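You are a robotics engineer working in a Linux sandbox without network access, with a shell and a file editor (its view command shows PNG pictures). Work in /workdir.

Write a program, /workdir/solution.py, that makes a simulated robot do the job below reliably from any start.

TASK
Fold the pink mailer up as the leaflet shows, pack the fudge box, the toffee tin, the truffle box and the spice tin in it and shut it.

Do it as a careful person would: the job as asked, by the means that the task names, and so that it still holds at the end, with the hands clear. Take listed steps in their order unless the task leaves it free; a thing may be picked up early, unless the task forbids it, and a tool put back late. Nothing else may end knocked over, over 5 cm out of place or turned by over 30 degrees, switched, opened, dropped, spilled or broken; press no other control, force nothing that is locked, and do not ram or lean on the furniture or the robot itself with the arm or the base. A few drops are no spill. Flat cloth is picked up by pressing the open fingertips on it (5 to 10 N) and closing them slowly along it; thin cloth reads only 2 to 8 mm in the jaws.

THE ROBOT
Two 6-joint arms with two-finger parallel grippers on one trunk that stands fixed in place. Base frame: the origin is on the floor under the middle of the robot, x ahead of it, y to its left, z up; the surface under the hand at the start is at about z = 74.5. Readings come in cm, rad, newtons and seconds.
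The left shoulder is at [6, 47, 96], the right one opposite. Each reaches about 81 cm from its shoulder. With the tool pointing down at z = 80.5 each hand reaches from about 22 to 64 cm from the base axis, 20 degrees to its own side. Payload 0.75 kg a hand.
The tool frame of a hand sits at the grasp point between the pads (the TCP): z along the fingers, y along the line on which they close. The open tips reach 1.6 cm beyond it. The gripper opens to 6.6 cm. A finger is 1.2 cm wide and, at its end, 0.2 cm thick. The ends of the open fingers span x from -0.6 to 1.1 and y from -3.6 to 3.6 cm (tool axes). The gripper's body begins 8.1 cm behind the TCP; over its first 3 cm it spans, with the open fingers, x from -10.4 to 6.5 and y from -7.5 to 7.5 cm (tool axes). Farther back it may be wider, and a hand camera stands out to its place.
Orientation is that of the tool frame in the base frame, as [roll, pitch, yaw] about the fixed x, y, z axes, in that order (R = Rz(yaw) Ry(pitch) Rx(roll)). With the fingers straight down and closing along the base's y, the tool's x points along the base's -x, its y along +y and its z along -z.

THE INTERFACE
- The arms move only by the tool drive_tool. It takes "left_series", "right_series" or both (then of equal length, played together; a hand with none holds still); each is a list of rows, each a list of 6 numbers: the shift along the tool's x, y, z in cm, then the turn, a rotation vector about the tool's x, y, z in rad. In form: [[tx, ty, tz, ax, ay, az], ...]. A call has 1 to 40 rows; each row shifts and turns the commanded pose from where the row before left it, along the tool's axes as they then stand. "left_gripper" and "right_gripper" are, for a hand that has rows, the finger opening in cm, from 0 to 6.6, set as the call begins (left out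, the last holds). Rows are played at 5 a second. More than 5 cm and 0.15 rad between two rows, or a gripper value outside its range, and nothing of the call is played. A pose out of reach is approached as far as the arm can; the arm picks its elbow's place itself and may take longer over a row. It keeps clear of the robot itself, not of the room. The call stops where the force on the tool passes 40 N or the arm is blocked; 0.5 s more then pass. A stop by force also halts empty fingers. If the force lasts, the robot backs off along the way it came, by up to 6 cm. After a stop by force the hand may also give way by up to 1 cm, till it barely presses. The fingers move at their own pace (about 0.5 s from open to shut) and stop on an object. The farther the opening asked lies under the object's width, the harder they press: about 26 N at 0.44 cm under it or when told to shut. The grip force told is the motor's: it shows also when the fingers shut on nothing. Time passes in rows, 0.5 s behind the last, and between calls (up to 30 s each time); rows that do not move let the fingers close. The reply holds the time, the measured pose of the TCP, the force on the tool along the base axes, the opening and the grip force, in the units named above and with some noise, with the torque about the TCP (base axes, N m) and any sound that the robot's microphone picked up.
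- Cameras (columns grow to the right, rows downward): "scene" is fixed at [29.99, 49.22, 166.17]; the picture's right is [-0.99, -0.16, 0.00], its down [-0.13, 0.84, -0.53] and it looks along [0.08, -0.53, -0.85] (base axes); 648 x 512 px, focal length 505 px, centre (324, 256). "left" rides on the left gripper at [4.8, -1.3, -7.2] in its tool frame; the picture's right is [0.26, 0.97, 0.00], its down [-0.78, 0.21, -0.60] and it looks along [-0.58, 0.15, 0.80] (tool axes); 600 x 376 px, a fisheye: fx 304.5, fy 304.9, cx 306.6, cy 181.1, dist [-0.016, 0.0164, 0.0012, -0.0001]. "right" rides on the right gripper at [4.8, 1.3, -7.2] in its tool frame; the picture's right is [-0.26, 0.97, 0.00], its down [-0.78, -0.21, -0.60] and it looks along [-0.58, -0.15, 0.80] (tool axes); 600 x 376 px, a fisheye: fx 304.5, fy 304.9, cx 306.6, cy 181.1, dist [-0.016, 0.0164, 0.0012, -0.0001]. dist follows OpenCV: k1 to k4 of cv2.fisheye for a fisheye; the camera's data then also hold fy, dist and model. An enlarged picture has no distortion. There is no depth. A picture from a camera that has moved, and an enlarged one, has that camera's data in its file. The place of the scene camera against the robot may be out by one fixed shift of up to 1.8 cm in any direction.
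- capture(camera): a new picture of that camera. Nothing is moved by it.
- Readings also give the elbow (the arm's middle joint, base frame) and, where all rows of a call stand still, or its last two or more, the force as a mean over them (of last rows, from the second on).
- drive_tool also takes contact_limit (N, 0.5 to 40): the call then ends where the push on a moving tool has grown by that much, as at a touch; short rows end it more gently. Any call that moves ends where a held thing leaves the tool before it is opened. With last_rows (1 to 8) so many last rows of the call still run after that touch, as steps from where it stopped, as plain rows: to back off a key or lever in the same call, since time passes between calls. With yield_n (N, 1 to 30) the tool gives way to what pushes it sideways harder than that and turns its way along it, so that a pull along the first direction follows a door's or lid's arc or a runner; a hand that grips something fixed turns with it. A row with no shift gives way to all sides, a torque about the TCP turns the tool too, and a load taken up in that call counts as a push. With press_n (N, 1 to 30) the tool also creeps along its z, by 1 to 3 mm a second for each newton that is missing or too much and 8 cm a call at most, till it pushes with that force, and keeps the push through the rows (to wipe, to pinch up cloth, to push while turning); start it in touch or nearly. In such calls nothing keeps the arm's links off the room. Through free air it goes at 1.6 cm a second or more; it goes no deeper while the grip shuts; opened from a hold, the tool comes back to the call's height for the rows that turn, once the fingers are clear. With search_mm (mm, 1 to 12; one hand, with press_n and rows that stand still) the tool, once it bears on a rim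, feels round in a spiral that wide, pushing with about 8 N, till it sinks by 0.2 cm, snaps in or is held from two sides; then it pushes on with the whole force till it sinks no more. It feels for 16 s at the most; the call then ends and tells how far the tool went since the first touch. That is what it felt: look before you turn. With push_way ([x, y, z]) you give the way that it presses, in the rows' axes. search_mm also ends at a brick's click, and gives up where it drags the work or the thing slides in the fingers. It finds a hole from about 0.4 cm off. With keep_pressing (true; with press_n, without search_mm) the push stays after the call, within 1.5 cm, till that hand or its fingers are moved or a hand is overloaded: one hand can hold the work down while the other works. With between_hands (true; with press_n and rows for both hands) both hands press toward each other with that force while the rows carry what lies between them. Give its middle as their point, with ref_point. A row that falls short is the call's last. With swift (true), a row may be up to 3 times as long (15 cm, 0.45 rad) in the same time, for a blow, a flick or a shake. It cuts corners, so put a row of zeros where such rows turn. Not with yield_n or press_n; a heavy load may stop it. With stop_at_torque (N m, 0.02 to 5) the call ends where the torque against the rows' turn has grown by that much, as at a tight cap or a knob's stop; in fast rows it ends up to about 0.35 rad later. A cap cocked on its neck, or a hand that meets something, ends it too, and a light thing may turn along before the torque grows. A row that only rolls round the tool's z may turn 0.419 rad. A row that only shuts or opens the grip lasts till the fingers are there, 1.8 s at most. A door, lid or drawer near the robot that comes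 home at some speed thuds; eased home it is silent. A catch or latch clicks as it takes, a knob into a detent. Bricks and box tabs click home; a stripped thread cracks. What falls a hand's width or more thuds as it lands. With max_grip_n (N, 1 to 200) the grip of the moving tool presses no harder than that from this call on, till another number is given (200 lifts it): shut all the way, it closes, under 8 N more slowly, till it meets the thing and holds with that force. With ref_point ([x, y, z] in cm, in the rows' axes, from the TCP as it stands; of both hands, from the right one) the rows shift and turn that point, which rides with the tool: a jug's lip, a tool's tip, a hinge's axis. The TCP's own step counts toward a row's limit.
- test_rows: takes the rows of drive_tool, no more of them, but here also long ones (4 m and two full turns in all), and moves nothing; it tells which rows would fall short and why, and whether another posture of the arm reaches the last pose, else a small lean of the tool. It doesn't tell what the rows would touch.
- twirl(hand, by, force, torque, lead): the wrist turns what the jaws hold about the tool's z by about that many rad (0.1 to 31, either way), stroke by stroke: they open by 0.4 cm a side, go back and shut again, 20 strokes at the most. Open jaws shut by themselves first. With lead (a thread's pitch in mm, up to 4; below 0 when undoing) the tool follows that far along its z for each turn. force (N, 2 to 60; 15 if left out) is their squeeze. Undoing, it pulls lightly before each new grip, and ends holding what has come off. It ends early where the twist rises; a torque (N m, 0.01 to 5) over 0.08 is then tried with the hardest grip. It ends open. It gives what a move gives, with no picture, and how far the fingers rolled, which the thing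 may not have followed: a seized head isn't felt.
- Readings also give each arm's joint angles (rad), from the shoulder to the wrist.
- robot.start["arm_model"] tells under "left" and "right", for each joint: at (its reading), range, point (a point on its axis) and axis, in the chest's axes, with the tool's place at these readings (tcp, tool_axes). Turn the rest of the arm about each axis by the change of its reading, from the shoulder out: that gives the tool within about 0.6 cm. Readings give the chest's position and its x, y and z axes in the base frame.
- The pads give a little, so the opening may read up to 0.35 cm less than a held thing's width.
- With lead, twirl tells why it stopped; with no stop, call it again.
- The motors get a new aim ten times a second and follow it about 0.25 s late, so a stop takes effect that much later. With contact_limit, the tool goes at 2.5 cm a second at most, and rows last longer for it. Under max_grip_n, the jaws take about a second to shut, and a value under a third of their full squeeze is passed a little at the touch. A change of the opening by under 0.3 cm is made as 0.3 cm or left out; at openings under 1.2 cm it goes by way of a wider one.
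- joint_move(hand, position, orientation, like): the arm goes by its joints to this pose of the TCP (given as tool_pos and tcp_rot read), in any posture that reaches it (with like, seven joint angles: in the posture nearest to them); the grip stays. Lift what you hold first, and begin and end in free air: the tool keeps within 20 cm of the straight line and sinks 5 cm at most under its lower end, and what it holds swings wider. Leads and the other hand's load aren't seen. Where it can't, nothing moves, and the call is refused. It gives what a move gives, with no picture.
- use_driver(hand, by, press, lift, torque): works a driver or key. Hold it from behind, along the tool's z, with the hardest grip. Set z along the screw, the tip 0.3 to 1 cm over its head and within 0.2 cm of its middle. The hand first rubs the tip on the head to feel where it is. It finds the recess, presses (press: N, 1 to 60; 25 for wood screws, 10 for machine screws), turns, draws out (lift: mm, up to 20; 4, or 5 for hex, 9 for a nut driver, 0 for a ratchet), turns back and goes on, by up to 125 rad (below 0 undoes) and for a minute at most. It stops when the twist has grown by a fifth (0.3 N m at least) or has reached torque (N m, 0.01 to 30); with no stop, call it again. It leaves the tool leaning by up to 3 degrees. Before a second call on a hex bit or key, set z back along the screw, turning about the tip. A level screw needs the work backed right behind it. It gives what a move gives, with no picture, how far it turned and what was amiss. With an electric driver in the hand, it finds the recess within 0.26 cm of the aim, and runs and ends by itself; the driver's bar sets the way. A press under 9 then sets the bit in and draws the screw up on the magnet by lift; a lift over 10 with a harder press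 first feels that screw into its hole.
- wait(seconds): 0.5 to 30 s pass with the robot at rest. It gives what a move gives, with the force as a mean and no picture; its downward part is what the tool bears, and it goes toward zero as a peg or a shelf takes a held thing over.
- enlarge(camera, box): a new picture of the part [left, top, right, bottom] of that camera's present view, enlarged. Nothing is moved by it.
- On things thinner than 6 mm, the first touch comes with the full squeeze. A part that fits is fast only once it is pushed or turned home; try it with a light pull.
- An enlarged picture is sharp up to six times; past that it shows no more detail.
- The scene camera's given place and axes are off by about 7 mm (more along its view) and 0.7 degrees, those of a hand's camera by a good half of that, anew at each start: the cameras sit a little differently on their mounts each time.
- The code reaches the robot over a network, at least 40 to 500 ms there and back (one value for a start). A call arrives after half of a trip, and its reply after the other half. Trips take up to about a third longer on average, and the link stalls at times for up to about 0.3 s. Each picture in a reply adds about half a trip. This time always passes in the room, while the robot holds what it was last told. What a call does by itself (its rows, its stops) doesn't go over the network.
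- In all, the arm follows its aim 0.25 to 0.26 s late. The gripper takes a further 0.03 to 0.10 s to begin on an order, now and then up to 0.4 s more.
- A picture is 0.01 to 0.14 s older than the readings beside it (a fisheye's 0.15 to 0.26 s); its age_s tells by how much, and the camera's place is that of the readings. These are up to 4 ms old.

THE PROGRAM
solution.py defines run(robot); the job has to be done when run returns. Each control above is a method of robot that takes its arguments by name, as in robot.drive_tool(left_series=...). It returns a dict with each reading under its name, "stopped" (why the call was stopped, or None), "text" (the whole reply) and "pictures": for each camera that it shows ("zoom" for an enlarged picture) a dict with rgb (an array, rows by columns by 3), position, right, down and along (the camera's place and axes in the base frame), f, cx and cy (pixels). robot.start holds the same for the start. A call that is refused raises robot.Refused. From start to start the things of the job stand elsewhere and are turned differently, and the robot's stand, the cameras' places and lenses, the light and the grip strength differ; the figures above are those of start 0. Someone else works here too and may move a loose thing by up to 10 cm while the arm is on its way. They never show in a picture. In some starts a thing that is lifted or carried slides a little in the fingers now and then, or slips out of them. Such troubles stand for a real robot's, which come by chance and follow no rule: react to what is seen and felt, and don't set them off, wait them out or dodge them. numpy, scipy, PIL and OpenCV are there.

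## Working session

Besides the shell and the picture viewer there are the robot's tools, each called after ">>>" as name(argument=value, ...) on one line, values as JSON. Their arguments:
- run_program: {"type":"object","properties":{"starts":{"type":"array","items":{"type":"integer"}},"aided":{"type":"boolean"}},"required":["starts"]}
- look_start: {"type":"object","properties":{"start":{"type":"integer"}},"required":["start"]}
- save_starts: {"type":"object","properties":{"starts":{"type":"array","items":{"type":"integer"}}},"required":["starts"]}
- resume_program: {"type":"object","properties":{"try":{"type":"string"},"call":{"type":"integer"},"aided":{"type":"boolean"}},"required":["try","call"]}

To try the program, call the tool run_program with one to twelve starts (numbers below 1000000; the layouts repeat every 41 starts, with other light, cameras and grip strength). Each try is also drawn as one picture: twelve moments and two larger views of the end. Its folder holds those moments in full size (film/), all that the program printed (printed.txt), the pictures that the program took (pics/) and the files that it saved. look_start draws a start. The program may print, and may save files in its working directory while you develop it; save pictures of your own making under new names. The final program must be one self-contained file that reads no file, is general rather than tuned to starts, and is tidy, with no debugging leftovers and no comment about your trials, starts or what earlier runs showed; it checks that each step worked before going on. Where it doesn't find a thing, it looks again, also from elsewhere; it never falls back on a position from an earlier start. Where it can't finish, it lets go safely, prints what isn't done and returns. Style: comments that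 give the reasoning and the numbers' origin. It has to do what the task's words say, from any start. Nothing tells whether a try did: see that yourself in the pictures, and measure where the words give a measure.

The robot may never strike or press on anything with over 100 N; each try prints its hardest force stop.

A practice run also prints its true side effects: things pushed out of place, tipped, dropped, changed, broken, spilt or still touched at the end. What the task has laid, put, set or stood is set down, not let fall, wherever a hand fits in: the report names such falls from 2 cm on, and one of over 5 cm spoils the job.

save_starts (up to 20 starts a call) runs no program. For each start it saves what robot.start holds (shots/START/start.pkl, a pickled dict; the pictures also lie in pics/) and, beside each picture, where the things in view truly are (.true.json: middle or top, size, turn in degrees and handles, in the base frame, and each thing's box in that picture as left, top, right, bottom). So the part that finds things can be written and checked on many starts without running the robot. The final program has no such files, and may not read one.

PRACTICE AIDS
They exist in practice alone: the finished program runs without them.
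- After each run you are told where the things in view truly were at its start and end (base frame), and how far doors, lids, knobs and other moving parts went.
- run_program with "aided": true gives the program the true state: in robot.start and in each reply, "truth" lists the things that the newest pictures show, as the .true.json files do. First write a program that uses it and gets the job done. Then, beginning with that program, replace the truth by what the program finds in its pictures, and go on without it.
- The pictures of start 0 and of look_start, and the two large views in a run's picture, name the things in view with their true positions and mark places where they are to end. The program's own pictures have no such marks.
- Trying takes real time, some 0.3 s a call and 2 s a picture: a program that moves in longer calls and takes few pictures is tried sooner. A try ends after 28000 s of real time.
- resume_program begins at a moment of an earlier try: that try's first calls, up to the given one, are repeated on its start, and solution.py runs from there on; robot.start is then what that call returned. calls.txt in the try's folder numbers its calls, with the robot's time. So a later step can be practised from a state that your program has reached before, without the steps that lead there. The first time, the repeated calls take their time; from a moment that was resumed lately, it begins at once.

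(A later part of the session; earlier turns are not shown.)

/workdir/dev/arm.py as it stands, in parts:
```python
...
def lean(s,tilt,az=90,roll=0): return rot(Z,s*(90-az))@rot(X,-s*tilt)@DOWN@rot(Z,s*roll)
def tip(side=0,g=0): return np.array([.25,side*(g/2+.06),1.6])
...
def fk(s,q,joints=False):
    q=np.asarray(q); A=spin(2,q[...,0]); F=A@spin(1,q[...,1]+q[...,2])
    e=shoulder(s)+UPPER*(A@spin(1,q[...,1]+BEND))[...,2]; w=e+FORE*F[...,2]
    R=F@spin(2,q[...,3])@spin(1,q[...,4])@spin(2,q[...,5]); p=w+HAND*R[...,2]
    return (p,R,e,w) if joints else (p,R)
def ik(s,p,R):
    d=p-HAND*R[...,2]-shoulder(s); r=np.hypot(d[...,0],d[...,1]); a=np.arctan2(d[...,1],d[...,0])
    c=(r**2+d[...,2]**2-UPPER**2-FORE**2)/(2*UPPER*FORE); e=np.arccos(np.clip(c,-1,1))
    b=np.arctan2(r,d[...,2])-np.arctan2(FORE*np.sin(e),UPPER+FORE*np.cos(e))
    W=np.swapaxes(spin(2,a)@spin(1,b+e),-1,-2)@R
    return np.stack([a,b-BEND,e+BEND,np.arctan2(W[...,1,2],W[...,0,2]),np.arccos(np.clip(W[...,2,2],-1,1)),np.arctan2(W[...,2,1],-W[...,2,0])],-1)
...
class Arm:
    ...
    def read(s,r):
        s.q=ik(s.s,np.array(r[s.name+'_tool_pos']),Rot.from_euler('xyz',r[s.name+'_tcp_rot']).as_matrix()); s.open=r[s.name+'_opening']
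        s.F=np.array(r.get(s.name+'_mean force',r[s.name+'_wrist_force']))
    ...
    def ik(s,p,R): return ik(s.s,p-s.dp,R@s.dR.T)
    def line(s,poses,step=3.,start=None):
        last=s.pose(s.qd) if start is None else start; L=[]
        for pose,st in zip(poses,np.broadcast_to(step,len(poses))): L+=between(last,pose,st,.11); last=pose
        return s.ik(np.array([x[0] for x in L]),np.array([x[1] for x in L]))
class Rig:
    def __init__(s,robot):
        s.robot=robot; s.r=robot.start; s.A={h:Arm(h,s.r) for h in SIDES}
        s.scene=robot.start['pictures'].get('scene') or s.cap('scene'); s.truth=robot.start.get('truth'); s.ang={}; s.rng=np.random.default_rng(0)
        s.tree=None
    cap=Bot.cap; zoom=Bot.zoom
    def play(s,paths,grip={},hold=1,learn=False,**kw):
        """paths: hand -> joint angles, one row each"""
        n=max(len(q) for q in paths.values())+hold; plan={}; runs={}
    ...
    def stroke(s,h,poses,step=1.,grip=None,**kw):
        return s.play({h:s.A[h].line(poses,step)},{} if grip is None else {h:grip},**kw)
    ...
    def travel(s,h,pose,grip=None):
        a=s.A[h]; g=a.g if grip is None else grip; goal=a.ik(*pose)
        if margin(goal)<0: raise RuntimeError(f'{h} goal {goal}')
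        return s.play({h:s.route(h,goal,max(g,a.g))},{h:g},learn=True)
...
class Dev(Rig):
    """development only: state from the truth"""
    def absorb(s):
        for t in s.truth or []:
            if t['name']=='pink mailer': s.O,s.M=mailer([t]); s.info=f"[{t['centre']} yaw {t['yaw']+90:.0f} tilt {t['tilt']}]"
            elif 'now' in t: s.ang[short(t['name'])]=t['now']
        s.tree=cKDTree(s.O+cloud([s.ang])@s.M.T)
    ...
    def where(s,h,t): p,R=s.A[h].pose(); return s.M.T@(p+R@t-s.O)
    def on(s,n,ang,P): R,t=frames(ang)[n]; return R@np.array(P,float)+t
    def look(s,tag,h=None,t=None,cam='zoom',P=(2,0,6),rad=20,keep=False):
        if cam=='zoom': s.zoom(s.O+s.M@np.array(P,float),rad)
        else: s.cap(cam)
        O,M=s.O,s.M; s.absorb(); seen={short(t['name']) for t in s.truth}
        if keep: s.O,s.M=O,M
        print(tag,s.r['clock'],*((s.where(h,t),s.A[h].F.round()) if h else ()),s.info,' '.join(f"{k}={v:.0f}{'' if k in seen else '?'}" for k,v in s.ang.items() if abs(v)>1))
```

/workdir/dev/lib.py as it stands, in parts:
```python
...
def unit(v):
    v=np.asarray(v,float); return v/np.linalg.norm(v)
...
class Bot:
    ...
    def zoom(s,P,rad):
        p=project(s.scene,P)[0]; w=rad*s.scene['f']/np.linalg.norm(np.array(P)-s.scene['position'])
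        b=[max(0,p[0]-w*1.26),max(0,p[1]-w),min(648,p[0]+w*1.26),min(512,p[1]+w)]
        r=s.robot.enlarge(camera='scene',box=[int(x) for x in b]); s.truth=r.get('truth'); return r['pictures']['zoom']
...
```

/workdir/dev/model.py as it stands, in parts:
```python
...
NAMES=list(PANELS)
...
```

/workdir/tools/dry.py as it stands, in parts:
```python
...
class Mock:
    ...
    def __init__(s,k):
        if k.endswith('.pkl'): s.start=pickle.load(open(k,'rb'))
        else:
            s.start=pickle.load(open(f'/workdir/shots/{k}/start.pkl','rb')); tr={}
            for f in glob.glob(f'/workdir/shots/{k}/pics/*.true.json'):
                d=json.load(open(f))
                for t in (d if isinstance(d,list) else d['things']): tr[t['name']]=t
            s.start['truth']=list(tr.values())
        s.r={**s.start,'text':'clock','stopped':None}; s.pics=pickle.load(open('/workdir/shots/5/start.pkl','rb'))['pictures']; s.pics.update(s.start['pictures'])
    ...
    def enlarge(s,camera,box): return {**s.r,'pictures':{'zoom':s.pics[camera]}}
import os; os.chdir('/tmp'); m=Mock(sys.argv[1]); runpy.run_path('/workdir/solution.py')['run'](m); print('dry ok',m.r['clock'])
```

>>> run_program(starts=[5], aided=true)

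```text
start 5: the program ran to its end; ended at 30 s after 20 calls; force stops 0; side effects: gift is still touched; picture: runs/016_start5/film.png
truly, at the start (base frame, cm): pink mailer middle [33.4, -2.4, 74.6], turned -93.0 degrees; fudge box middle [41.5, 40.4, 76.3], turned 143.0 degrees; pink mailer inside top [33.8, -2.4, 74.8], turned -93.0 degrees; toffee tin middle [35.6, 33.6, 76.3], turned 132.0 degrees; truffle box middle [34.4, -45.9, 76.3], turned 6.0 degrees; spice tin middle [34.0, -36.9, 76.3], turned -5.0 degrees; pink mailer left outer wall middle [34.2, 9.8, 74.6], turned to -0.0 degrees (shut 90.0, open 0.0); pink mailer left wall top middle [34.4, 13.1, 74.6], turned to 0.0 degrees (shut 90.0, open 0.0); pink mailer left inner wall middle [34.6, 16.2, 74.6], turned to 0.0 degrees (shut 90.0, open 0.0); pink mailer left front ear middle [25.7, 9.6, 74.6], turned to -0.0 degrees (shut 90.0, open 0.0); pink mailer left back ear middle [42.5, 8.6, 74.6], turned to 0.0 degrees (shut 90.0, open 0.0); pink mailer right inner wall middle [32.3, -21.0, 74.6], turned to 0.0 degrees (shut 90.0, open 0.0); pink mailer right wall top middle [32.5, -17.8, 74.6], turned to 0.0 degrees (shut 90.0, open 0.0); pink mailer front wall middle [24.9, -1.9, 74.6], turned to 0.0 degrees (shut 90.0, open 0.0); pink mailer back wall middle [42.0, -2.9, 74.6], turned to -0.0 degrees (shut 90.0, open 0.0); pink mailer right outer wall middle [32.7, -14.6, 74.6], turned to -0.0 degrees (shut 90.0, open 0.0)
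truly, at the end (base frame, cm): pink mailer middle [33.9, -1.9, 74.6], turned -94.0 degrees; fudge box middle [41.5, 40.4, 76.3], turned 143.0 degrees; pink mailer inside top [34.3, -1.9, 74.8], turned -94.0 degrees; toffee tin middle [35.6, 33.6, 76.3], turned 132.0 degrees; truffle box middle [34.4, -45.9, 76.3], turned 6.0 degrees; spice tin middle [34.0, -36.9, 76.3], turned -5.0 degrees; pink mailer right outer wall middle [33.0, -14.1, 74.7], turned to 0.0 degrees (shut 90.0, open 0.0); pink mailer back wall middle [42.4, -2.5, 74.7], turned to 0.1 degrees (shut 90.0, open 0.0); pink mailer front wall middle [25.4, -1.2, 74.7], turned to 0.0 degrees (shut 90.0, open 0.0); pink mailer right back ear middle [41.4, -13.9, 74.7], turned to 0.0 degrees (shut 90.0, open 0.0); pink mailer right front ear middle [24.6, -12.7, 74.7], turned to 0.0 degrees (shut 90.0, open 0.0); pink mailer right wall top middle [32.7, -17.3, 74.7], turned to -0.0 degrees (shut 90.0, open 0.0); pink mailer right inner wall middle [32.5, -20.5, 74.7], turned to -0.0 degrees (shut 90.0, open 0.0); pink mailer left lid wing middle [51.6, 7.2, 74.7], turned to 0.0 degrees (shut 90.0, open 0.0); pink mailer left outer wall middle [34.7, 10.4, 74.7], turned to 0.0 degrees (shut 90.0, open 0.0); pink mailer lid middle [50.8, -3.1, 74.7], turned to -0.1 degrees (shut 90.0, open 0.0)
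truly, parts that move: pink mailer left outer wall turns from 90 (shut) to 0 (open) degrees: -0 at the start, -0 to -0 on the way, 0 at the end; pink mailer left wall top turns from 90 (shut) to 0 (open) degrees: 0 at the start, 0 to 0 on the way, 0 at the end; pink mailer left inner wall turns from 90 (shut) to 0 (open) degrees: 0 at the start, 0 to 0 on the way, 0 at the end; pink mailer left front ear turns from 90 (shut) to 0 (open) degrees: -0 at the start, -0 to -0 on the way, -0 at the end; pink mailer left back ear turns from 90 (shut) to 0 (open) degrees: 0 at the start, 0 to 0 on the way, 0 at the end; pink mailer right inner wall turns from 90 (shut) to 0 (open) degrees: 0 at the start, 0 to 0 on the way, -0 at the end; pink mailer right wall top turns from 90 (shut) to 0 (open) degrees: 0 at the start, 0 to 0 on the way, -0 at the end; pink mailer front wall turns from 90 (shut) to 0 (open) degrees: 0 at the start, 0 to 0 on the way, 0 at the end
[ 0.28 -2.76  0.17] [ -9.6 -10.3  15.1]
down 10.7 [22.79  9.6   0.  ] [-20.  13.   9.] [[33.7, -2.0, 74.6] yaw -4 tilt 0] 
in 13.7 [22.42  8.15 -0.01] [-6. 10.  7.] [[33.9, -2.0, 74.6] yaw -5 tilt 0] 
(4, array([21.51,  7.5 ,  1.82])) 15.9 [22.24  8.34  1.29] [ 26. -12.  -9.] [[33.8, -1.9, 74.6] yaw -4 tilt 0] BW=3 LID=2
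(10, array([20.95,  7.5 ,  4.48])) 18.4 [20.72  7.56  3.78] [ 22. -14.  -6.] [[33.8, -1.9, 74.6] yaw -4 tilt 0] 
(18, array([20.2 ,  7.5 ,  6.57])) 20.6 [19.99  7.46  6.  ] [ 18. -13.  -4.] [[33.8, -1.9, 74.6] yaw -4 tilt 0] 
(26, array([19.16,  7.5 ,  8.53])) 22.8 [18.93  7.46  8.04] [ 15. -10.  -5.] [[33.8, -1.9, 74.6] yaw -4 tilt 0] 
(34, array([17.87,  7.5 , 10.33])) 25.0 [17.69  7.46  9.88] [ 17. -12.  -4.] [[33.8, -1.9, 74.6] yaw -4 tilt 0] 
(45, array([15.7 ,  7.5 , 12.48])) 27.6 [15.46  7.49 12.2 ] [ 15. -10.  -5.] [[33.8, -1.9, 74.6] yaw -4 tilt 0] 
off 29.9 [17.38 11.36 12.27] [ 13. -10.  -4.] [[33.9, -1.9, 74.6] yaw -4 tilt 0]
```

```bash
cd /workdir; python3 - <<'E'
s=open('/workdir/dev/arm.py').read()
s=s.replace("""class Rig:""","""STIFF=np.array([160,200,200,50,150,8.])
def loaded(s,Q,F,t):
    \"\"\"aims at which the tool point t, held at the postures Q, pushes with the forces F\"\"\"
    at=lambda q:(lambda p,R:p+R@t)(*fk(s,q))
    J=(at(Q[:,None]+1e-5*np.eye(6))-at(Q)[:,None])*1e3
    return Q+(J*np.broadcast_to(F,(len(Q),3))[:,None]).sum(2)/STIFF
class Rig:""")
open('/workdir/dev/arm.py','w').write(s)
E
cat > solution.py <<'E'
import sys; sys.path.insert(0,'/workdir/dev')
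from arm import *
def run(robot):
    b=Dev(robot); b.absorb(); at=b.at; L,Rt=b.A['left'],b.A['right']
    Rh=lean(-1,25,100,180); Rl=lean(1,39,78,0); t=tip(1,6.6); H=np.array([0,-3,0])
    b.travel('right',at(H+3*Z,Rh,tip()),0); b.travel('left',at((23.2,9.8,3),Rl,t),6.6)
    Q=Rt.line([at(H+.9*Z,Rh,tip()),at(H+.2*Z,Rh,tip())],.6); Q=np.r_[Q,loaded(-1,Q[[-1,-1]],np.outer([8,16],-Z),tip())]
    b.play({'right':Q,'left':L.line([at((23.2,9.8,-.3),Rl,t)],.6)})
    print(b.where('right',tip()),b.A['right'].F); look=lambda tag,**k:b.look(tag,'left',t,**k); look('down',P=(20,10,0),rad=8); z=b.where('left',t)[2]
    C=np.array([22.3,8.1,0]); F=-9*b.M@unit(C-H)
    Q=L.line([at(C+(z-.15)*Z,Rl,t)],.4); Q=np.r_[Q,loaded(1,Q[[-1,-1,-1]],np.outer([.3,.6,1],F),t)]
    b.play({'left':Q}); look('in',P=(20,10,0),rad=8,keep=True)
    path=[at(b.on('LID',{'BW':th,'LID':min(th,10)},C+z*Z),rot(Y,-th/3)@Rl,t) for th in (0.1,2,5,10,18,26)]
    Q=loaded(1,L.line(path,1.2,start=path[0]),F,t); b.play({'left':Q},hold=0); look('up',P=(13,2,3),rad=16,keep=True)
    look('up',P=(13,2,3),rad=16,keep=True);look('up',P=(13,2,3),rad=16,keep=True)
    P=b.where('left',t); b.stroke('left',[at(P+[2,4,0],rot(Y,-26/3)@Rl,t)],1); look('off',P=(13,2,3),rad=16)
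E
tools/py tools/dry.py 5 2>&1 | tail -2
```

```text
off 18.8 [20.04 10.36 10.96] [-0.  0.  0.] [[33.4, -2.4, 74.6] yaw -3 tilt 0] 
dry ok 18.8
```

>>> run_program(starts=[5], aided=true)

```text
start 5: the program ran to its end; ended at 20 s after 12 calls; force stops 0; side effects: gift is still touched; picture: runs/017_start5/film.png
truly, at the start (base frame, cm): pink mailer middle [33.4, -2.4, 74.6], turned -93.0 degrees; fudge box middle [41.5, 40.4, 76.3], turned 143.0 degrees; pink mailer inside top [33.8, -2.4, 74.8], turned -93.0 degrees; toffee tin middle [35.6, 33.6, 76.3], turned 132.0 degrees; truffle box middle [34.4, -45.9, 76.3], turned 6.0 degrees; spice tin middle [34.0, -36.9, 76.3], turned -5.0 degrees; pink mailer left outer wall middle [34.2, 9.8, 74.6], turned to -0.0 degrees (shut 90.0, open 0.0); pink mailer left wall top middle [34.4, 13.1, 74.6], turned to 0.0 degrees (shut 90.0, open 0.0); pink mailer left inner wall middle [34.6, 16.2, 74.6], turned to 0.0 degrees (shut 90.0, open 0.0); pink mailer left front ear middle [25.7, 9.6, 74.6], turned to -0.0 degrees (shut 90.0, open 0.0); pink mailer left back ear middle [42.5, 8.6, 74.6], turned to 0.0 degrees (shut 90.0, open 0.0); pink mailer right inner wall middle [32.3, -21.0, 74.6], turned to 0.0 degrees (shut 90.0, open 0.0); pink mailer right wall top middle [32.5, -17.8, 74.6], turned to 0.0 degrees (shut 90.0, open 0.0); pink mailer front wall middle [24.9, -1.9, 74.6], turned to 0.0 degrees (shut 90.0, open 0.0); pink mailer back wall middle [42.0, -2.9, 74.6], turned to -0.0 degrees (shut 90.0, open 0.0); pink mailer right outer wall middle [32.7, -14.6, 74.6], turned to -0.0 degrees (shut 90.0, open 0.0)
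truly, at the end (base frame, cm): pink mailer middle [33.3, -2.4, 74.6], turned -93.0 degrees; fudge box middle [41.5, 40.4, 76.3], turned 143.0 degrees; pink mailer inside top [33.7, -2.4, 74.8], turned -93.0 degrees; toffee tin middle [35.6, 33.6, 76.3], turned 132.0 degrees; truffle box middle [34.4, -45.9, 76.3], turned 6.0 degrees; spice tin middle [34.0, -36.9, 76.3], turned -5.0 degrees; pink mailer right outer wall middle [32.6, -14.7, 74.7], turned to 0.0 degrees (shut 90.0, open 0.0); pink mailer back wall middle [41.9, -2.9, 74.7], turned to 0.2 degrees (shut 90.0, open 0.0); pink mailer front wall middle [24.8, -1.9, 74.7], turned to 0.0 degrees (shut 90.0, open 0.0); pink mailer left lid wing middle [51.0, 6.9, 74.7], turned to 0.1 degrees (shut 90.0, open 0.0); pink mailer right back ear middle [41.1, -14.4, 74.7], turned to 0.0 degrees (shut 90.0, open 0.0); pink mailer right front ear middle [24.3, -13.4, 74.7], turned to 0.0 degrees (shut 90.0, open 0.0); pink mailer right wall top middle [32.5, -17.9, 74.7], turned to -0.0 degrees (shut 90.0, open 0.0); pink mailer lid middle [50.3, -3.4, 74.7], turned to -0.2 degrees (shut 90.0, open 0.0); pink mailer right inner wall middle [32.3, -21.1, 74.7], turned to -0.0 degrees (shut 90.0, open 0.0); pink mailer tuck flap middle [58.3, -3.9, 74.7], turned to 0.1 degrees (shut 90.0, open 0.0)
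truly, parts that move: pink mailer left outer wall turns from 90 (shut) to 0 (open) degrees: -0 at the start, -0 to -0 on the way, -0 at the end; pink mailer left wall top turns from 90 (shut) to 0 (open) degrees: 0 at the start, 0 to 0 on the way, 0 at the end; pink mailer left inner wall turns from 90 (shut) to 0 (open) degrees: 0 at the start, 0 to 0 on the way, 0 at the end; pink mailer left front ear turns from 90 (shut) to 0 (open) degrees: -0 at the start, -0 to -0 on the way, -0 at the end; pink mailer left back ear turns from 90 (shut) to 0 (open) degrees: 0 at the start, 0 to 0 on the way, 0 at the end; pink mailer right inner wall turns from 90 (shut) to 0 (open) degrees: 0 at the start, 0 to 0 on the way, -0 at the end; pink mailer right wall top turns from 90 (shut) to 0 (open) degrees: 0 at the start, 0 to 0 on the way, -0 at the end; pink mailer front wall turns from 90 (shut) to 0 (open) degrees: 0 at the start, 0 to 0 on the way, 0 at the end
[-0.06 -3.11  0.18] [ 4.   3.2 24.2]
down 10.9 [23.24  9.56 -0.  ] [-17.  11.   7.] [[33.4, -2.4, 74.6] yaw -3 tilt 0] 
in 13.7 [22.3   8.13 -0.  ] [12.  4.  9.] [[33.4, -2.4, 74.6] yaw -4 tilt 0] 
up 17.1 [17.6   6.33  8.04] [ 18. -12.  -4.] [[33.3, -2.4, 74.6] yaw -3 tilt 0] 
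up 17.1 [17.6   6.33  8.04] [ 18. -12.  -4.] [[33.3, -2.4, 74.6] yaw -3 tilt 0] 
up 17.1 [17.6   6.33  8.04] [ 18. -12.  -4.] [[33.3, -2.4, 74.6] yaw -3 tilt 0] 
off 19.9 [19.48 10.33  7.6 ] [ 16. -11.  -5.] [[33.3, -2.4, 74.6] yaw -3 tilt 0]
```

```bash
cd /workdir; ls runs/017_start5/film; python3 - <<'E'
import cv2,numpy as np,glob
fs=sorted(glob.glob('/workdir/runs/017_start5/film/*.png')); ims=[cv2.imread(f) for f in fs]; print(ims[0].shape)
z=cv2.imread(sorted(glob.glob('/workdir/runs/017_start5/pics/*zoom.png'))[1])
cv2.imwrite('/workdir/pics/a.png',np.hstack([z]+[cv2.resize(a,None,fx=512/a.shape[0],fy=512/a.shape[0]) for a in ims[8:10]]))
E
```

```text
00_0s.png
01_0s.png
02_6s.png
03_6s.png
04_6s.png
05_11s.png
06_11s.png
07_17s.png
08_17s.png
09_17s.png
10_20s.png
11_20s.png
(400, 640, 3)
```

View /workdir/pics/a.png

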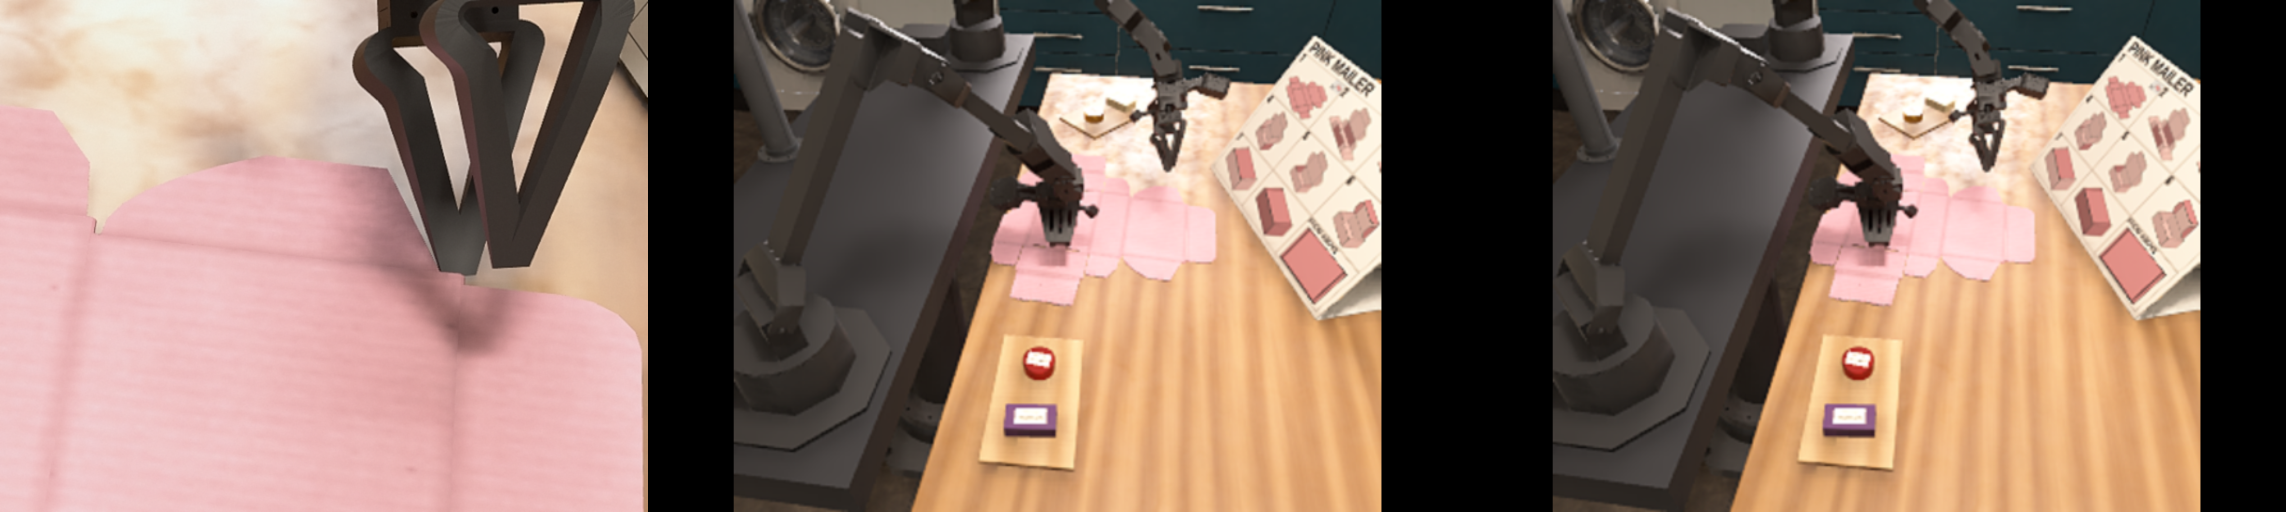

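```bash
cd /workdir; cat runs/017_start5/calls.txt | cut -c1-100; mkdir -p dev/states; python3 - <<'E'
s=open('/workdir/dev/arm.py').read()
s=s.replace("""    def absorb(s):""","""    def key(s): return f"/workdir/dev/states/{s.r['clock']}_{s.r['left_tool_pos'][0]}_{s.r['right_tool_pos'][1]}.pkl"
    def __init__(s,robot):
        s.robot=robot; s.r=robot.start
        if s.r['clock']>0:
            s.__dict__.update(pickle.load(open(s.key(),'rb'))); s.robot=robot; s.zoom(s.O+2*Z,20); s.absorb()
        else: Rig.__init__(s,robot); s.absorb()
    def play(s,*a,**k):
        ok=Rig.play(s,*a,**k)
        if 'Mock' not in str(type(s.robot)): pickle.dump({k:v for k,v in s.__dict__.items() if k not in('robot','tree')},open(s.key(),'wb'))
        return ok
    def absorb(s):""")
open('/workdir/dev/arm.py','w').write(s)
s=open('/workdir/solution.py').read()
s=s[:s.index("    path=[")]+"""    last=None
    for th in (0.1,1,2,3,4.5,6,8,10,13,16):
        p=at(b.on('LID',{'BW':th,'LID':min(th,10)},C+z*Z),rot(Y,-th/3)@Rl,t)
        Q=loaded(1,L.line([p],1.2,start=last or p),F,t); last=p; b.play({'left':Q},hold=0); look('up',P=(19,6,2),rad=7,keep=True); print('     edge',b.on('LID',b.ang,C),{k:b.ang[k] for k in('BW','LID','LWG')})
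"""
open('/workdir/solution.py','w').write(s)
E
tools/py tools/dry.py 5 2>&1 | tail -1
```

```text
1 5.8 s drive_tool
2 8.4 s drive_tool
3 10.9 s drive_tool
4 11.1 s enlarge
5 13.7 s drive_tool
6 13.9 s enlarge
7 17.1 s drive_tool
8 17.3 s enlarge
9 17.6 s enlarge
10 17.9 s enlarge
11 19.9 s drive_tool
12 20.1 s enlarge
KeyError: 'LID'
```

>>> run_program(starts=[5], aided=true)

```text
start 5: the program ran to its end; ended at 27 s after 26 calls; force stops 0; side effects: gift is still touched; picture: runs/018_start5/film.png
truly, at the start (base frame, cm): pink mailer middle [33.4, -2.4, 74.6], turned -93.0 degrees; fudge box middle [41.5, 40.4, 76.3], turned 143.0 degrees; pink mailer inside top [33.8, -2.4, 74.8], turned -93.0 degrees; toffee tin middle [35.6, 33.6, 76.3], turned 132.0 degrees; truffle box middle [34.4, -45.9, 76.3], turned 6.0 degrees; spice tin middle [34.0, -36.9, 76.3], turned -5.0 degrees; pink mailer left outer wall middle [34.2, 9.8, 74.6], turned to -0.0 degrees (shut 90.0, open 0.0); pink mailer left wall top middle [34.4, 13.1, 74.6], turned to 0.0 degrees (shut 90.0, open 0.0); pink mailer left inner wall middle [34.6, 16.2, 74.6], turned to 0.0 degrees (shut 90.0, open 0.0); pink mailer left front ear middle [25.7, 9.6, 74.6], turned to -0.0 degrees (shut 90.0, open 0.0); pink mailer left back ear middle [42.5, 8.6, 74.6], turned to 0.0 degrees (shut 90.0, open 0.0); pink mailer right inner wall middle [32.3, -21.0, 74.6], turned to 0.0 degrees (shut 90.0, open 0.0); pink mailer right wall top middle [32.5, -17.8, 74.6], turned to 0.0 degrees (shut 90.0, open 0.0); pink mailer front wall middle [24.9, -1.9, 74.6], turned to 0.0 degrees (shut 90.0, open 0.0); pink mailer back wall middle [42.0, -2.9, 74.6], turned to -0.0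 degrees (shut 90.0, open 0.0); pink mailer right outer wall middle [32.7, -14.6, 74.6], turned to -0.0 degrees (shut 90.0, open 0.0)
truly, at the end (base frame, cm): pink mailer middle [33.3, -2.5, 74.6], turned -93.0 degrees; fudge box middle [41.5, 40.4, 76.3], turned 143.0 degrees; pink mailer inside top [33.7, -2.5, 74.8], turned -93.0 degrees; toffee tin middle [35.6, 33.6, 76.3], turned 132.0 degrees; truffle box middle [34.4, -45.9, 76.3], turned 6.0 degrees; spice tin middle [34.0, -36.9, 76.3], turned -5.0 degrees; pink mailer right outer wall middle [32.6, -14.8, 74.7], turned to 0.1 degrees (shut 90.0, open 0.0); pink mailer back wall middle [41.8, -3.0, 74.7], turned to 0.1 degrees (shut 90.0, open 0.0); pink mailer front wall middle [24.8, -2.1, 74.7], turned to 0.0 degrees (shut 90.0, open 0.0); pink mailer lid middle [50.2, -3.4, 74.7], turned to -0.1 degrees (shut 90.0, open 0.0); pink mailer left lid wing middle [50.9, 6.9, 74.7], turned to 0.0 degrees (shut 90.0, open 0.0); pink mailer right back ear middle [41.1, -14.4, 74.7], turned to 0.0 degrees (shut 90.0, open 0.0); pink mailer right front ear middle [24.3, -13.5, 74.7], turned to 0.0 degrees (shut 90.0, open 0.0); pink mailer right wall top middle [32.4, -18.0, 74.7], turned to -0.0 degrees (shut 90.0, open 0.0); pink mailer tuck flap middle [58.2, -3.9, 74.7], turned to -0.0 degrees (shut 90.0, open 0.0); pink mailer right inner wall middle [32.3, -21.2, 74.7], turned to -0.0 degrees (shut 90.0, open 0.0)
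truly, parts that move: pink mailer left outer wall turns from 90 (shut) to 0 (open) degrees: -0 at the start, -0 to -0 on the way, -0 at the end; pink mailer left wall top turns from 90 (shut) to 0 (open) degrees: 0 at the start, 0 to 0 on the way, 0 at the end; pink mailer left inner wall turns from 90 (shut) to 0 (open) degrees: 0 at the start, 0 to 0 on the way, 0 at the end; pink mailer left front ear turns from 90 (shut) to 0 (open) degrees: -0 at the start, -0 to -0 on the way, -0 at the end; pink mailer left back ear turns from 90 (shut) to 0 (open) degrees: 0 at the start, 0 to 0 on the way, 0 at the end; pink mailer right inner wall turns from 90 (shut) to 0 (open) degrees: 0 at the start, 0 to 0 on the way, -0 at the end; pink mailer right wall top turns from 90 (shut) to 0 (open) degrees: 0 at the start, 0 to 0 on the way, -0 at the end; pink mailer front wall turns from 90 (shut) to 0 (open) degrees: 0 at the start, 0 to 0 on the way, 0 at the end
[ 0.01 -3.22  0.17] [ 3.4  6.8 22.5]
down 10.9 [23.2   9.56  0.01] [-21.  13.   9.] [[33.4, -2.4, 74.6] yaw -3 tilt 0] 
in 13.8 [22.29  8.07 -0.03] [27. -3. 10.] [[33.4, -2.4, 74.6] yaw -4 tilt 0] 
up 15.0 [22.2   8.1  -0.02] [29. -8. -6.] [[33.4, -2.5, 74.6] yaw -3 tilt 0] 
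     edge [22.3  8.1  0. ] {'BW': 0.0, 'LID': 0.0, 'LWG': 0.0}
up 16.2 [22.1   8.17  0.06] [ 33. -11.  -7.] [[33.3, -2.5, 74.6] yaw -3 tilt 0] 
     edge [22.3   8.1   0.08] {'BW': 0.2, 'LID': 0.1, 'LWG': 0.0}
up 17.5 [22.07  8.15  0.39] [28. -8. -8.] [[33.3, -2.5, 74.6] yaw -3 tilt 0] BW=1
     edge [22.3   8.1   0.45] {'BW': 1.1, 'LID': 0.7, 'LWG': 0.0}
up 18.7 [22.    8.18  0.83] [29. -8. -6.] [[33.3, -2.5, 74.6] yaw -3 tilt 0] BW=2 LID=2
     edge [22.28  8.1   0.92] {'BW': 2.0, 'LID': 1.8, 'LWG': 0.0}
up 19.9 [21.96  8.18  1.61] [ 30. -10.  -7.] [[33.3, -2.5, 74.6] yaw -3 tilt 0] BW=4 LID=4
     edge [22.23  8.1   1.67] {'BW': 3.5, 'LID': 3.5, 'LWG': 0.0}
up 21.1 [21.83  8.18  2.48] [29. -8. -5.] [[33.3, -2.5, 74.6] yaw -3 tilt 0] BW=5 LID=6
     edge [22.11  8.1   2.55] {'BW': 5.1, 'LID': 5.7, 'LWG': 0.0}
up 22.6 [19.46  6.35  2.83] [ 22. -14.  -7.] [[33.3, -2.5, 74.6] yaw -3 tilt 0] 
     edge [22.3   8.1   0.01] {'BW': 0.1, 'LID': -0.1, 'LWG': 0.0}
up 23.8 [19.21  6.34  3.71] [ 21. -14.  -6.] [[33.3, -2.5, 74.6] yaw -3 tilt 0] 
     edge [22.3   8.1   0.01] {'BW': 0.1, 'LID': -0.1, 'LWG': 0.0}
up 25.0 [18.96  6.37  4.52] [ 20. -14.  -5.] [[33.3, -2.5, 74.6] yaw -3 tilt 0] 
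     edge [22.3   8.1   0.01] {'BW': 0.1, 'LID': -0.1, 'LWG': 0.0}
up 26.2 [18.66  6.31  5.42] [ 20. -14.  -5.] [[33.3, -2.5, 74.6] yaw -3 tilt 0] 
     edge [22.3   8.1   0.01] {'BW': 0.1, 'LID': -0.1, 'LWG': 0.0}
```

```bash
cd /workdir; sed -i 's/s.truth=robot.start.get(.truth.); s.ang={}/s.truth=robot.start.get("truth"); s.ang={n:0 for n in NAMES[1:]}/' dev/arm.py; cat > solution.py <<'E'
import sys; sys.path.insert(0,'/workdir/dev')
from arm import *
def run(robot):
    b=Dev(robot); at=b.at; L,Rt=b.A['left'],b.A['right']; b.ang={n:0 for n in NAMES[1:]}
    Rl=lean(1,39,78,0); t=tip(1,6.6); H=np.array([0,-3,0])
    look=lambda tag,**k:b.look(tag,'left',t,**k); z=0
    C=np.array([22.3,8.1,0]); F=-9*unit(C-H)
    last=None
    for th in (0.1,2,4.5,7,10,13,16,20,25,30,37,45):
        la=min(th*1.1,16); p=at(b.on('LID',{'BW':th,'LID':la},C+z*Z),rot(Y,-min(th+la,45))@Rl,t)
        Q=loaded(1,L.line([p],1.2,start=last or p),b.M@rot(Y,-th-la*.65)@F,t); last=p; b.play({'left':Q},hold=0); look(str(th),P=b.on('LID',b.ang,(19,6,2)),rad=9,keep=True); print('     edge',b.on('LID',b.ang,C),{k:b.ang[k] for k in('BW','LID','LWG')})
    P=b.where('left',t); b.stroke('left',[at(P+[2,4,2],rot(Y,-45)@Rl,t)],1); look('off',P=(13,2,3),rad=16)
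E
```

```text
(no output)
```

>>> resume_program(try="018_start5", call=5, aided=true)

```text
start 5: the program crashed; ended at 14 s after 0 calls; force stops 0; side effects: gift is still touched; gift lid is still touched; gift left dust is still touched; picture: runs/019_start5/film.png
truly, at the start (base frame, cm): pink mailer middle [33.4, -2.4, 74.6], turned -93.0 degrees; fudge box middle [41.5, 40.4, 76.3], turned 143.0 degrees; pink mailer inside top [33.8, -2.4, 74.8], turned -93.0 degrees; toffee tin middle [35.6, 33.6, 76.3], turned 132.0 degrees; truffle box middle [34.4, -45.9, 76.3], turned 6.0 degrees; spice tin middle [34.0, -36.9, 76.3], turned -5.0 degrees; pink mailer left outer wall middle [34.2, 9.8, 74.6], turned to -0.0 degrees (shut 90.0, open 0.0); pink mailer left wall top middle [34.4, 13.1, 74.6], turned to 0.0 degrees (shut 90.0, open 0.0); pink mailer left inner wall middle [34.6, 16.2, 74.6], turned to 0.0 degrees (shut 90.0, open 0.0); pink mailer left front ear middle [25.7, 9.6, 74.6], turned to -0.0 degrees (shut 90.0, open 0.0); pink mailer left back ear middle [42.5, 8.6, 74.6], turned to 0.0 degrees (shut 90.0, open 0.0); pink mailer right inner wall middle [32.3, -21.0, 74.6], turned to 0.0 degrees (shut 90.0, open 0.0); pink mailer right wall top middle [32.5, -17.8, 74.6], turned to 0.0 degrees (shut 90.0, open 0.0); pink mailer front wall middle [24.9, -1.9, 74.6], turned to 0.0 degrees (shut 90.0, open 0.0); pink mailer back wall middle [42.0, -2.9, 74.6], turned to -0.0 degrees (shut 90.0, open 0.0); pink mailer right outer wall middle [32.7, -14.6, 74.6], turned to -0.0 degrees (shut 90.0, open 0.0)
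truly, at the end (base frame, cm): pink mailer middle [33.4, -2.4, 74.6], turned -94.0 degrees; fudge box middle [41.5, 40.4, 76.3], turned 143.0 degrees; pink mailer inside top [33.8, -2.5, 74.8], turned -94.0 degrees; toffee tin middle [35.6, 33.6, 76.3], turned 132.0 degrees; truffle box middle [34.4, -45.9, 76.3], turned 6.0 degrees; spice tin middle [34.0, -36.9, 76.3], turned -5.0 degrees; pink mailer left lid wing middle [51.1, 6.8, 74.7], turned to 0.0 degrees (shut 90.0, open 0.0); pink mailer tuck flap middle [58.3, -4.0, 74.6], turned to 0.0 degrees (shut 90.0, open 0.0); pink mailer right outer wall middle [32.7, -14.7, 74.7], turned to 0.0 degrees (shut 90.0, open 0.0); pink mailer back wall middle [42.0, -3.0, 74.7], turned to 0.0 degrees (shut 90.0, open 0.0); pink mailer front wall middle [24.9, -1.9, 74.7], turned to 0.0 degrees (shut 90.0, open 0.0); pink mailer lid middle [50.3, -3.5, 74.6], turned to -0.0 degrees (shut 90.0, open 0.0); pink mailer right back ear middle [41.1, -14.4, 74.7], turned to 0.0 degrees (shut 90.0, open 0.0); pink mailer right front ear middle [24.3, -13.4, 74.7], turned to 0.0 degrees (shut 90.0, open 0.0); pink mailer right wall top middle [32.4, -17.9, 74.7], turned to -0.0 degrees (shut 90.0, open 0.0); pink mailer right inner wall middle [32.2, -21.1, 74.7], turned to -0.0 degrees (shut 90.0, open 0.0)
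truly, parts that move: pink mailer left outer wall turns from 90 (shut) to 0 (open) degrees: -0 at the start, -0 to -0 on the way, -0 at the end; pink mailer left wall top turns from 90 (shut) to 0 (open) degrees: 0 at the start, 0 to 0 on the way, 0 at the end; pink mailer left inner wall turns from 90 (shut) to 0 (open) degrees: 0 at the start, 0 to 0 on the way, 0 at the end; pink mailer left front ear turns from 90 (shut) to 0 (open) degrees: -0 at the start, -0 to -0 on the way, -0 at the end; pink mailer left back ear turns from 90 (shut) to 0 (open) degrees: 0 at the start, 0 to 0 on the way, 0 at the end; pink mailer right inner wall turns from 90 (shut) to 0 (open) degrees: 0 at the start, 0 to 0 on the way, -0 at the end; pink mailer right wall top turns from 90 (shut) to 0 (open) degrees: 0 at the start, 0 to 0 on the way, -0 at the end; pink mailer front wall turns from 90 (shut) to 0 (open) degrees: 0 at the start, 0 to 0 on the way, 0 at the end
Traceback (most recent call last):
  File "solution.py", line 4, in run
    b=Dev(robot); at=b.at; L,Rt=b.A['left'],b.A['right']; b.ang={n:0 for n in NAMES[1:]}
  File "/workdir/dev/arm.py", line 165, in __init__
    s.__dict__.update(pickle.load(open(s.key(),'rb'))); s.robot=robot; s.zoom(s.O+2*Z,20); s.absorb()
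                                  ~~~~^^^^^^^^^^^^^^
FileNotFoundError: [Errno 2] No such file or directory: '/workdir/dev/states/13.8_56.71_-6.36.pkl'
```

```bash
cd /workdir; ls dev/states; head -8 runs/018_start5/calls.txt; cat runs/019_start5/calls.txt; ls runs/018_start5 runs/019_start5
```

```text
10.9_57.57_-6.31.pkl
13.8_56.67_-6.35.pkl
15.0_56.58_-6.38.pkl
16.2_56.48_-6.41.pkl
17.5_56.44_-6.42.pkl
18.7_56.36_-6.44.pkl
19.9_56.29_-6.44.pkl
21.1_56.13_-6.45.pkl
22.6_53.71_-6.44.pkl
23.8_53.42_-6.44.pkl
25.0_53.13_-6.44.pkl
26.2_52.76_-6.44.pkl
5.8_34.14_-6.23.pkl
8.4_57.53_-6.27.pkl
1 5.8 s drive_tool
2 8.4 s drive_tool
3 10.9 s drive_tool
4 11.2 s enlarge
5 13.8 s drive_tool
6 14.0 s enlarge
7 15.0 s drive_tool
8 15.2 s enlarge
1 5.8 s drive_tool
2 8.4 s drive_tool
3 10.9 s drive_tool
4 11.2 s enlarge
5 13.8 s drive_tool
runs/018_start5:
calls.txt
film
film.png
pics
printed.txt
solution.py

runs/019_start5:
calls.txt
film
film.png
printed.txt
solution.py
```

```bash
cd /workdir; python3 - <<'E'
s=open('/workdir/dev/arm.py').read()
s=s.replace("""s.__dict__.update(pickle.load(open(s.key(),'rb'))); s.robot=robot;""","""val=lambda f:np.array(os.path.basename(f)[:-4].split('_'),float); f=min(os.listdir('/workdir/dev/states'),key=lambda f:np.abs((val(f)-val(s.key()))*[.3,1,1]).sum())
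            s.__dict__.update(pickle.load(open('/workdir/dev/states/'+f,'rb'))); s.robot=robot;""")
open('/workdir/dev/arm.py','w').write(s)
s=open('/workdir/tools/dry.py').read()
s=s.replace("""        if k.endswith('.pkl'): s.start=pickle.load(open(k,'rb'))
""","""        if k[0]=='t':  # tCLOCK: the newest saved state at that time
            import os; d=pickle.load(open(max(glob.glob(f'/workdir/dev/states/{k[1:]}_*'),key=os.path.getmtime),'rb')); s.start={**d['r'],'truth':d['truth'],'pictures':{}}
""")
open('/workdir/tools/dry.py','w').write(s)
E
tools/py tools/dry.py t13.8 2>&1 | tail -2
```

```text
                                                                ^^^^^^^^^^^^^^^^^^^^^^^^^^^^^^^^^^^^^^^^^^^^^^^^^^^^^^^^^^^^^
RuntimeError: left cannot reach [-0.84  0.51  1.79 -3.14  0.23  2.38] [-0.82  0.54  1.81 -3.08  0.24  2.42]
```

>>> resume_program(try="018_start5", call=5, aided=true)

```text
start 5: the program ran to its end; ended at 33 s after 27 calls; force stops 0; side effects: gift is still touched; picture: runs/020_start5/film.png
truly, at the start (base frame, cm): pink mailer middle [33.4, -2.4, 74.6], turned -93.0 degrees; fudge box middle [41.5, 40.4, 76.3], turned 143.0 degrees; pink mailer inside top [33.8, -2.4, 74.8], turned -93.0 degrees; toffee tin middle [35.6, 33.6, 76.3], turned 132.0 degrees; truffle box middle [34.4, -45.9, 76.3], turned 6.0 degrees; spice tin middle [34.0, -36.9, 76.3], turned -5.0 degrees; pink mailer left outer wall middle [34.2, 9.8, 74.6], turned to -0.0 degrees (shut 90.0, open 0.0); pink mailer left wall top middle [34.4, 13.1, 74.6], turned to 0.0 degrees (shut 90.0, open 0.0); pink mailer left inner wall middle [34.6, 16.2, 74.6], turned to 0.0 degrees (shut 90.0, open 0.0); pink mailer left front ear middle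 [25.7, 9.6, 74.6], turned to -0.0 degrees (shut 90.0, open 0.0); pink mailer left back ear middle [42.5, 8.6, 74.6], turned to 0.0 degrees (shut 90.0, open 0.0); pink mailer right inner wall middle [32.3, -21.0, 74.6], turned to 0.0 degrees (shut 90.0, open 0.0); pink mailer right wall top middle [32.5, -17.8, 74.6], turned to 0.0 degrees (shut 90.0, open 0.0); pink mailer front wall middle [24.9, -1.9, 74.6], turned to 0.0 degrees (shut 90.0, open 0.0); pink mailer back wall middle [42.0, -2.9, 74.6], turned to -0.0 degrees (shut 90.0, open 0.0); pink mailer right outer wall middle [32.7, -14.6, 74.6], turned to -0.0 degrees (shut 90.0, open 0.0)
truly, at the end (base frame, cm): pink mailer middle [33.2, -2.6, 74.6], turned -93.0 degrees; fudge box middle [41.5, 40.4, 76.3], turned 143.0 degrees; pink mailer inside top [33.6, -2.6, 74.8], turned -93.0 degrees; toffee tin middle [35.6, 33.6, 76.3], turned 132.0 degrees; truffle box middle [34.4, -45.9, 76.3], turned 6.0 degrees; spice tin middle [34.0, -36.9, 76.3], turned -5.0 degrees; pink mailer right outer wall middle [32.6, -14.8, 74.7], turned to 0.1 degrees (shut 90.0, open 0.0); pink mailer back wall middle [41.7, -3.0, 74.6], turned to -0.0 degrees (shut 90.0, open 0.0); pink mailer front wall middle [24.6, -2.2, 74.7], turned to 0.0 degrees (shut 90.0, open 0.0); pink mailer right back ear middle [41.0, -14.4, 74.7], turned to 0.0 degrees (shut 90.0, open 0.0); pink mailer right front ear middle [24.2, -13.7, 74.7], turned to 0.0 degrees (shut 90.0, open 0.0); pink mailer right wall top middle [32.4, -18.0, 74.7], turned to -0.0 degrees (shut 90.0, open 0.0); pink mailer right inner wall middle [32.3, -21.2, 74.7], turned to -0.0 degrees (shut 90.0, open 0.0); pink mailer left lid wing middle [50.6, 7.0, 75.4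], turned to 0.0 degrees (shut 90.0, open 0.0); pink mailer left outer wall middle [33.7, 9.7, 74.7], turned to 0.1 degrees (shut 90.0, open 0.0); pink mailer left back ear middle [42.1, 8.5, 74.7], turned to 0.0 degrees (shut 90.0, open 0.0)
truly, parts that move: pink mailer left outer wall turns from 90 (shut) to 0 (open) degrees: -0 at the start, -0 to 0.1 on the way, 0.1 at the end; pink mailer left wall top turns from 90 (shut) to 0 (open) degrees: 0 at the start, 0 to 0 on the way, 0 at the end; pink mailer left inner wall turns from 90 (shut) to 0 (open) degrees: 0 at the start, 0 to 0 on the way, 0 at the end; pink mailer left front ear turns from 90 (shut) to 0 (open) degrees: -0 at the start, -0 to -0 on the way, -0 at the end; pink mailer left back ear turns from 90 (shut) to 0 (open) degrees: 0 at the start, 0 to 0 on the way, 0 at the end; pink mailer right inner wall turns from 90 (shut) to 0 (open) degrees: 0 at the start, 0 to 0 on the way, -0 at the end; pink mailer right wall top turns from 90 (shut) to 0 (open) degrees: 0 at the start, 0 to 0 on the way, -0 at the end; pink mailer front wall turns from 90 (shut) to 0 (open) degrees: 0 at the start, 0 to 0 on the way, 0 at the end
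0.1 15.2 [22.21  8.35 -0.02] [-6. 16.  9.] [[33.4, -2.5, 74.6] yaw -4 tilt 0] 
     edge [22.3  8.1  0. ] {'BW': 0.0, 'LID': 0.0, 'LWG': 0.0}
2 16.3 [22.07  8.36  0.43] [ 31. -10.  -6.] [[33.4, -2.5, 74.6] yaw -4 tilt 0] BW=1 LID=1
     edge [22.3   8.1   0.55] {'BW': 1.1, 'LID': 1.2, 'LWG': 0.0}
4.5 17.9 [21.91  8.3   1.7 ] [29. -9. -5.] [[33.3, -2.5, 74.6] yaw -3 tilt 0] BW=4 LID=4
     edge [22.2   8.1   1.89] {'BW': 3.6, 'LID': 4.5, 'LWG': 0.0}
7 19.4 [21.66  8.26  2.97] [27. -7. -6.] [[33.3, -2.5, 74.6] yaw -3 tilt 0] BW=6 LID=8
     edge [22.01  8.1   3.08] {'BW': 5.8, 'LID': 7.5, 'LWG': 0.0}
10 20.8 [21.23  8.16  4.52] [26. -8. -5.] [[33.3, -2.5, 74.6] yaw -3 tilt 0] BW=9 LID=12
     edge [21.6  8.1  4.7] {'BW': 8.9, 'LID': 11.6, 'LWG': 0.0}
13 22.4 [20.64  8.06  6.08] [22. -8. -5.] [[33.2, -2.6, 74.6] yaw -3 tilt 0] BW=12 LID=16
     edge [21.03  8.1   6.18] {'BW': 11.6, 'LID': 15.9, 'LWG': 0.0}
16 23.8 [20.1   7.92  7.21] [19. -6. -5.] [[33.2, -2.6, 74.6] yaw -3 tilt 0] BW=10 LID=24
     edge [20.44  8.1   7.11] {'BW': 10.1, 'LID': 24.0, 'LWG': 0.0}
20 25.0 [18.17  6.92  7.47] [ 7. -9. -6.] [[33.2, -2.6, 74.6] yaw -3 tilt 0] LID=7
     edge [22.23  8.1   1.35] {'BW': -0.0, 'LID': 7.2, 'LWG': 0.0}
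25 26.4 [17.23  7.15  7.7 ] [  9. -11.  -7.] [[33.2, -2.6, 74.6] yaw -3 tilt 0] LID=7
     edge [22.23  8.1   1.35] {'BW': -0.0, 'LID': 7.2, 'LWG': 0.0}
30 28.0 [16.41  7.27  8.72] [ 11. -10.  -7.] [[33.2, -2.6, 74.6] yaw -3 tilt 0] LID=7
     edge [22.23  8.1   1.35] {'BW': -0.0, 'LID': 7.2, 'LWG': 0.0}
37 29.4 [15.12  7.32 10.11] [10. -9. -7.] [[33.2, -2.6, 74.6] yaw -3 tilt 0] LID=7
     edge [22.23  8.1   1.35] {'BW': -0.0, 'LID': 7.2, 'LWG': 0.0}
45 30.8 [13.55  7.51 11.62] [ 9. -9. -7.] [[33.2, -2.6, 74.6] yaw -3 tilt 0] LID=7
     edge [22.23  8.1   1.35] {'BW': -0.0, 'LID': 7.2, 'LWG': 0.0}
off 33.0 [15.77 11.54 13.65] [ 10. -11.  -5.] [[33.2, -2.6, 74.6] yaw -3 tilt 0] LID=7?
```

```bash
cd /workdir; cat > solution.py <<'E'
import sys; sys.path.insert(0,'/workdir/dev')
from arm import *
def run(robot):
    b=Dev(robot); at=b.at; L,Rt=b.A['left'],b.A['right']
    Rh=lean(-1,42,75,0); Rl=lean(1,39,78,0); t=tip(1,6.6); H=np.array([-3.5,-6.5,0])
    b.travel('right',at(H+3*Z,Rh,tip()),0); b.travel('left',at((23.2,9.8,3),Rl,t),6.6)
    Q=Rt.line([at(H+.9*Z,Rh,tip()),at(H+.2*Z,Rh,tip())],.6); Q=np.r_[Q,loaded(-1,Q[[-1,-1]],np.outer([8,16],-Z),tip())]
    b.play({'right':Q,'left':L.line([at((23.2,9.8,-.3),Rl,t)],.6)})
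    look=lambda tag,**k:b.look(tag,'left',t,**k); z=b.where('left',t)[2]
    C=np.array([22.3,8.1,0]); F=-8*unit(C-H)
    Q=L.line([at(C+(z-.15)*Z,Rl,t)],.4); Q=np.r_[Q,loaded(1,Q[[-1,-1,-1]],np.outer([.3,.6,1],b.M@F),t)]
    for th,la in ((0,0),(1,1),(3,4),(5,7),(8,11),(11,15),(11,20),(11,24),(11,28)):
        p,R=at(b.on('LID',{'BW':th,'LID':la},C+z*Z),rot(Y,-th-la)@Rl,t); Q=np.r_[Q,loaded(1,L.ik(p,R)[None],b.M@rot(Y,-th-la*.65)@F,t)]
    b.play({'left':Q},hold=0); look('up',P=(13,2,3),rad=16,keep=True)
    P=b.where('left',t); b.stroke('left',[at(P+[2.5,2.5,0],rot(Y,-35)@Rl,t),at((23.4,10.3,1.5),Rl,t),at((23.2,9.8,z+.25),Rl,t)],[1.5,2,.7]); look('off',P=(18,5,3),rad=12)
    la=b.ang['LID']; U=np.array([22.5,6.6,-1.6])
    b.stroke('left',[at((22.6,6.8,z+.25),Rl,t)],.8); look('under',P=(18,5,3),rad=12)
    for th in(5,15,30,50,70,90,103):
        tilt=min(39+th*1.2,70); U=np.array([22.5,6.2,-1.7/np.tan(np.radians(tilt))])
        b.stroke('left',[at(b.on('LID',{'BW':th,'LID':la+min(th,9)},U),rot(Y,-min(th+la+5,100))@lean(1,tilt,85,0),t)],2); look(str(th),P=(6,0,8),rad=20)
    P=b.where('left',t); b.stroke('left',[at(P+[4,0,1],rot(Y,-95)@lean(1,70,85,0),t),at(P+[4,10,1],rot(Y,-95)@lean(1,70,85,0),t)],2); look('off',P=(6,0,8),rad=20)
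E
tools/py tools/dry.py 5 2>&1 | tail -2
```

```text
                                                                ^^^^^^^^^^^^^^^^^^^^^^^^^^^^^^^^^^^^^^^^^^^^^^^^^^^^^^^^^^^^^
RuntimeError: left cannot reach [-0.88  0.63  2.19 -2.73  1.41 -3.11] [-0.84  0.64  2.23 -2.69  1.46  3.1 ]
```

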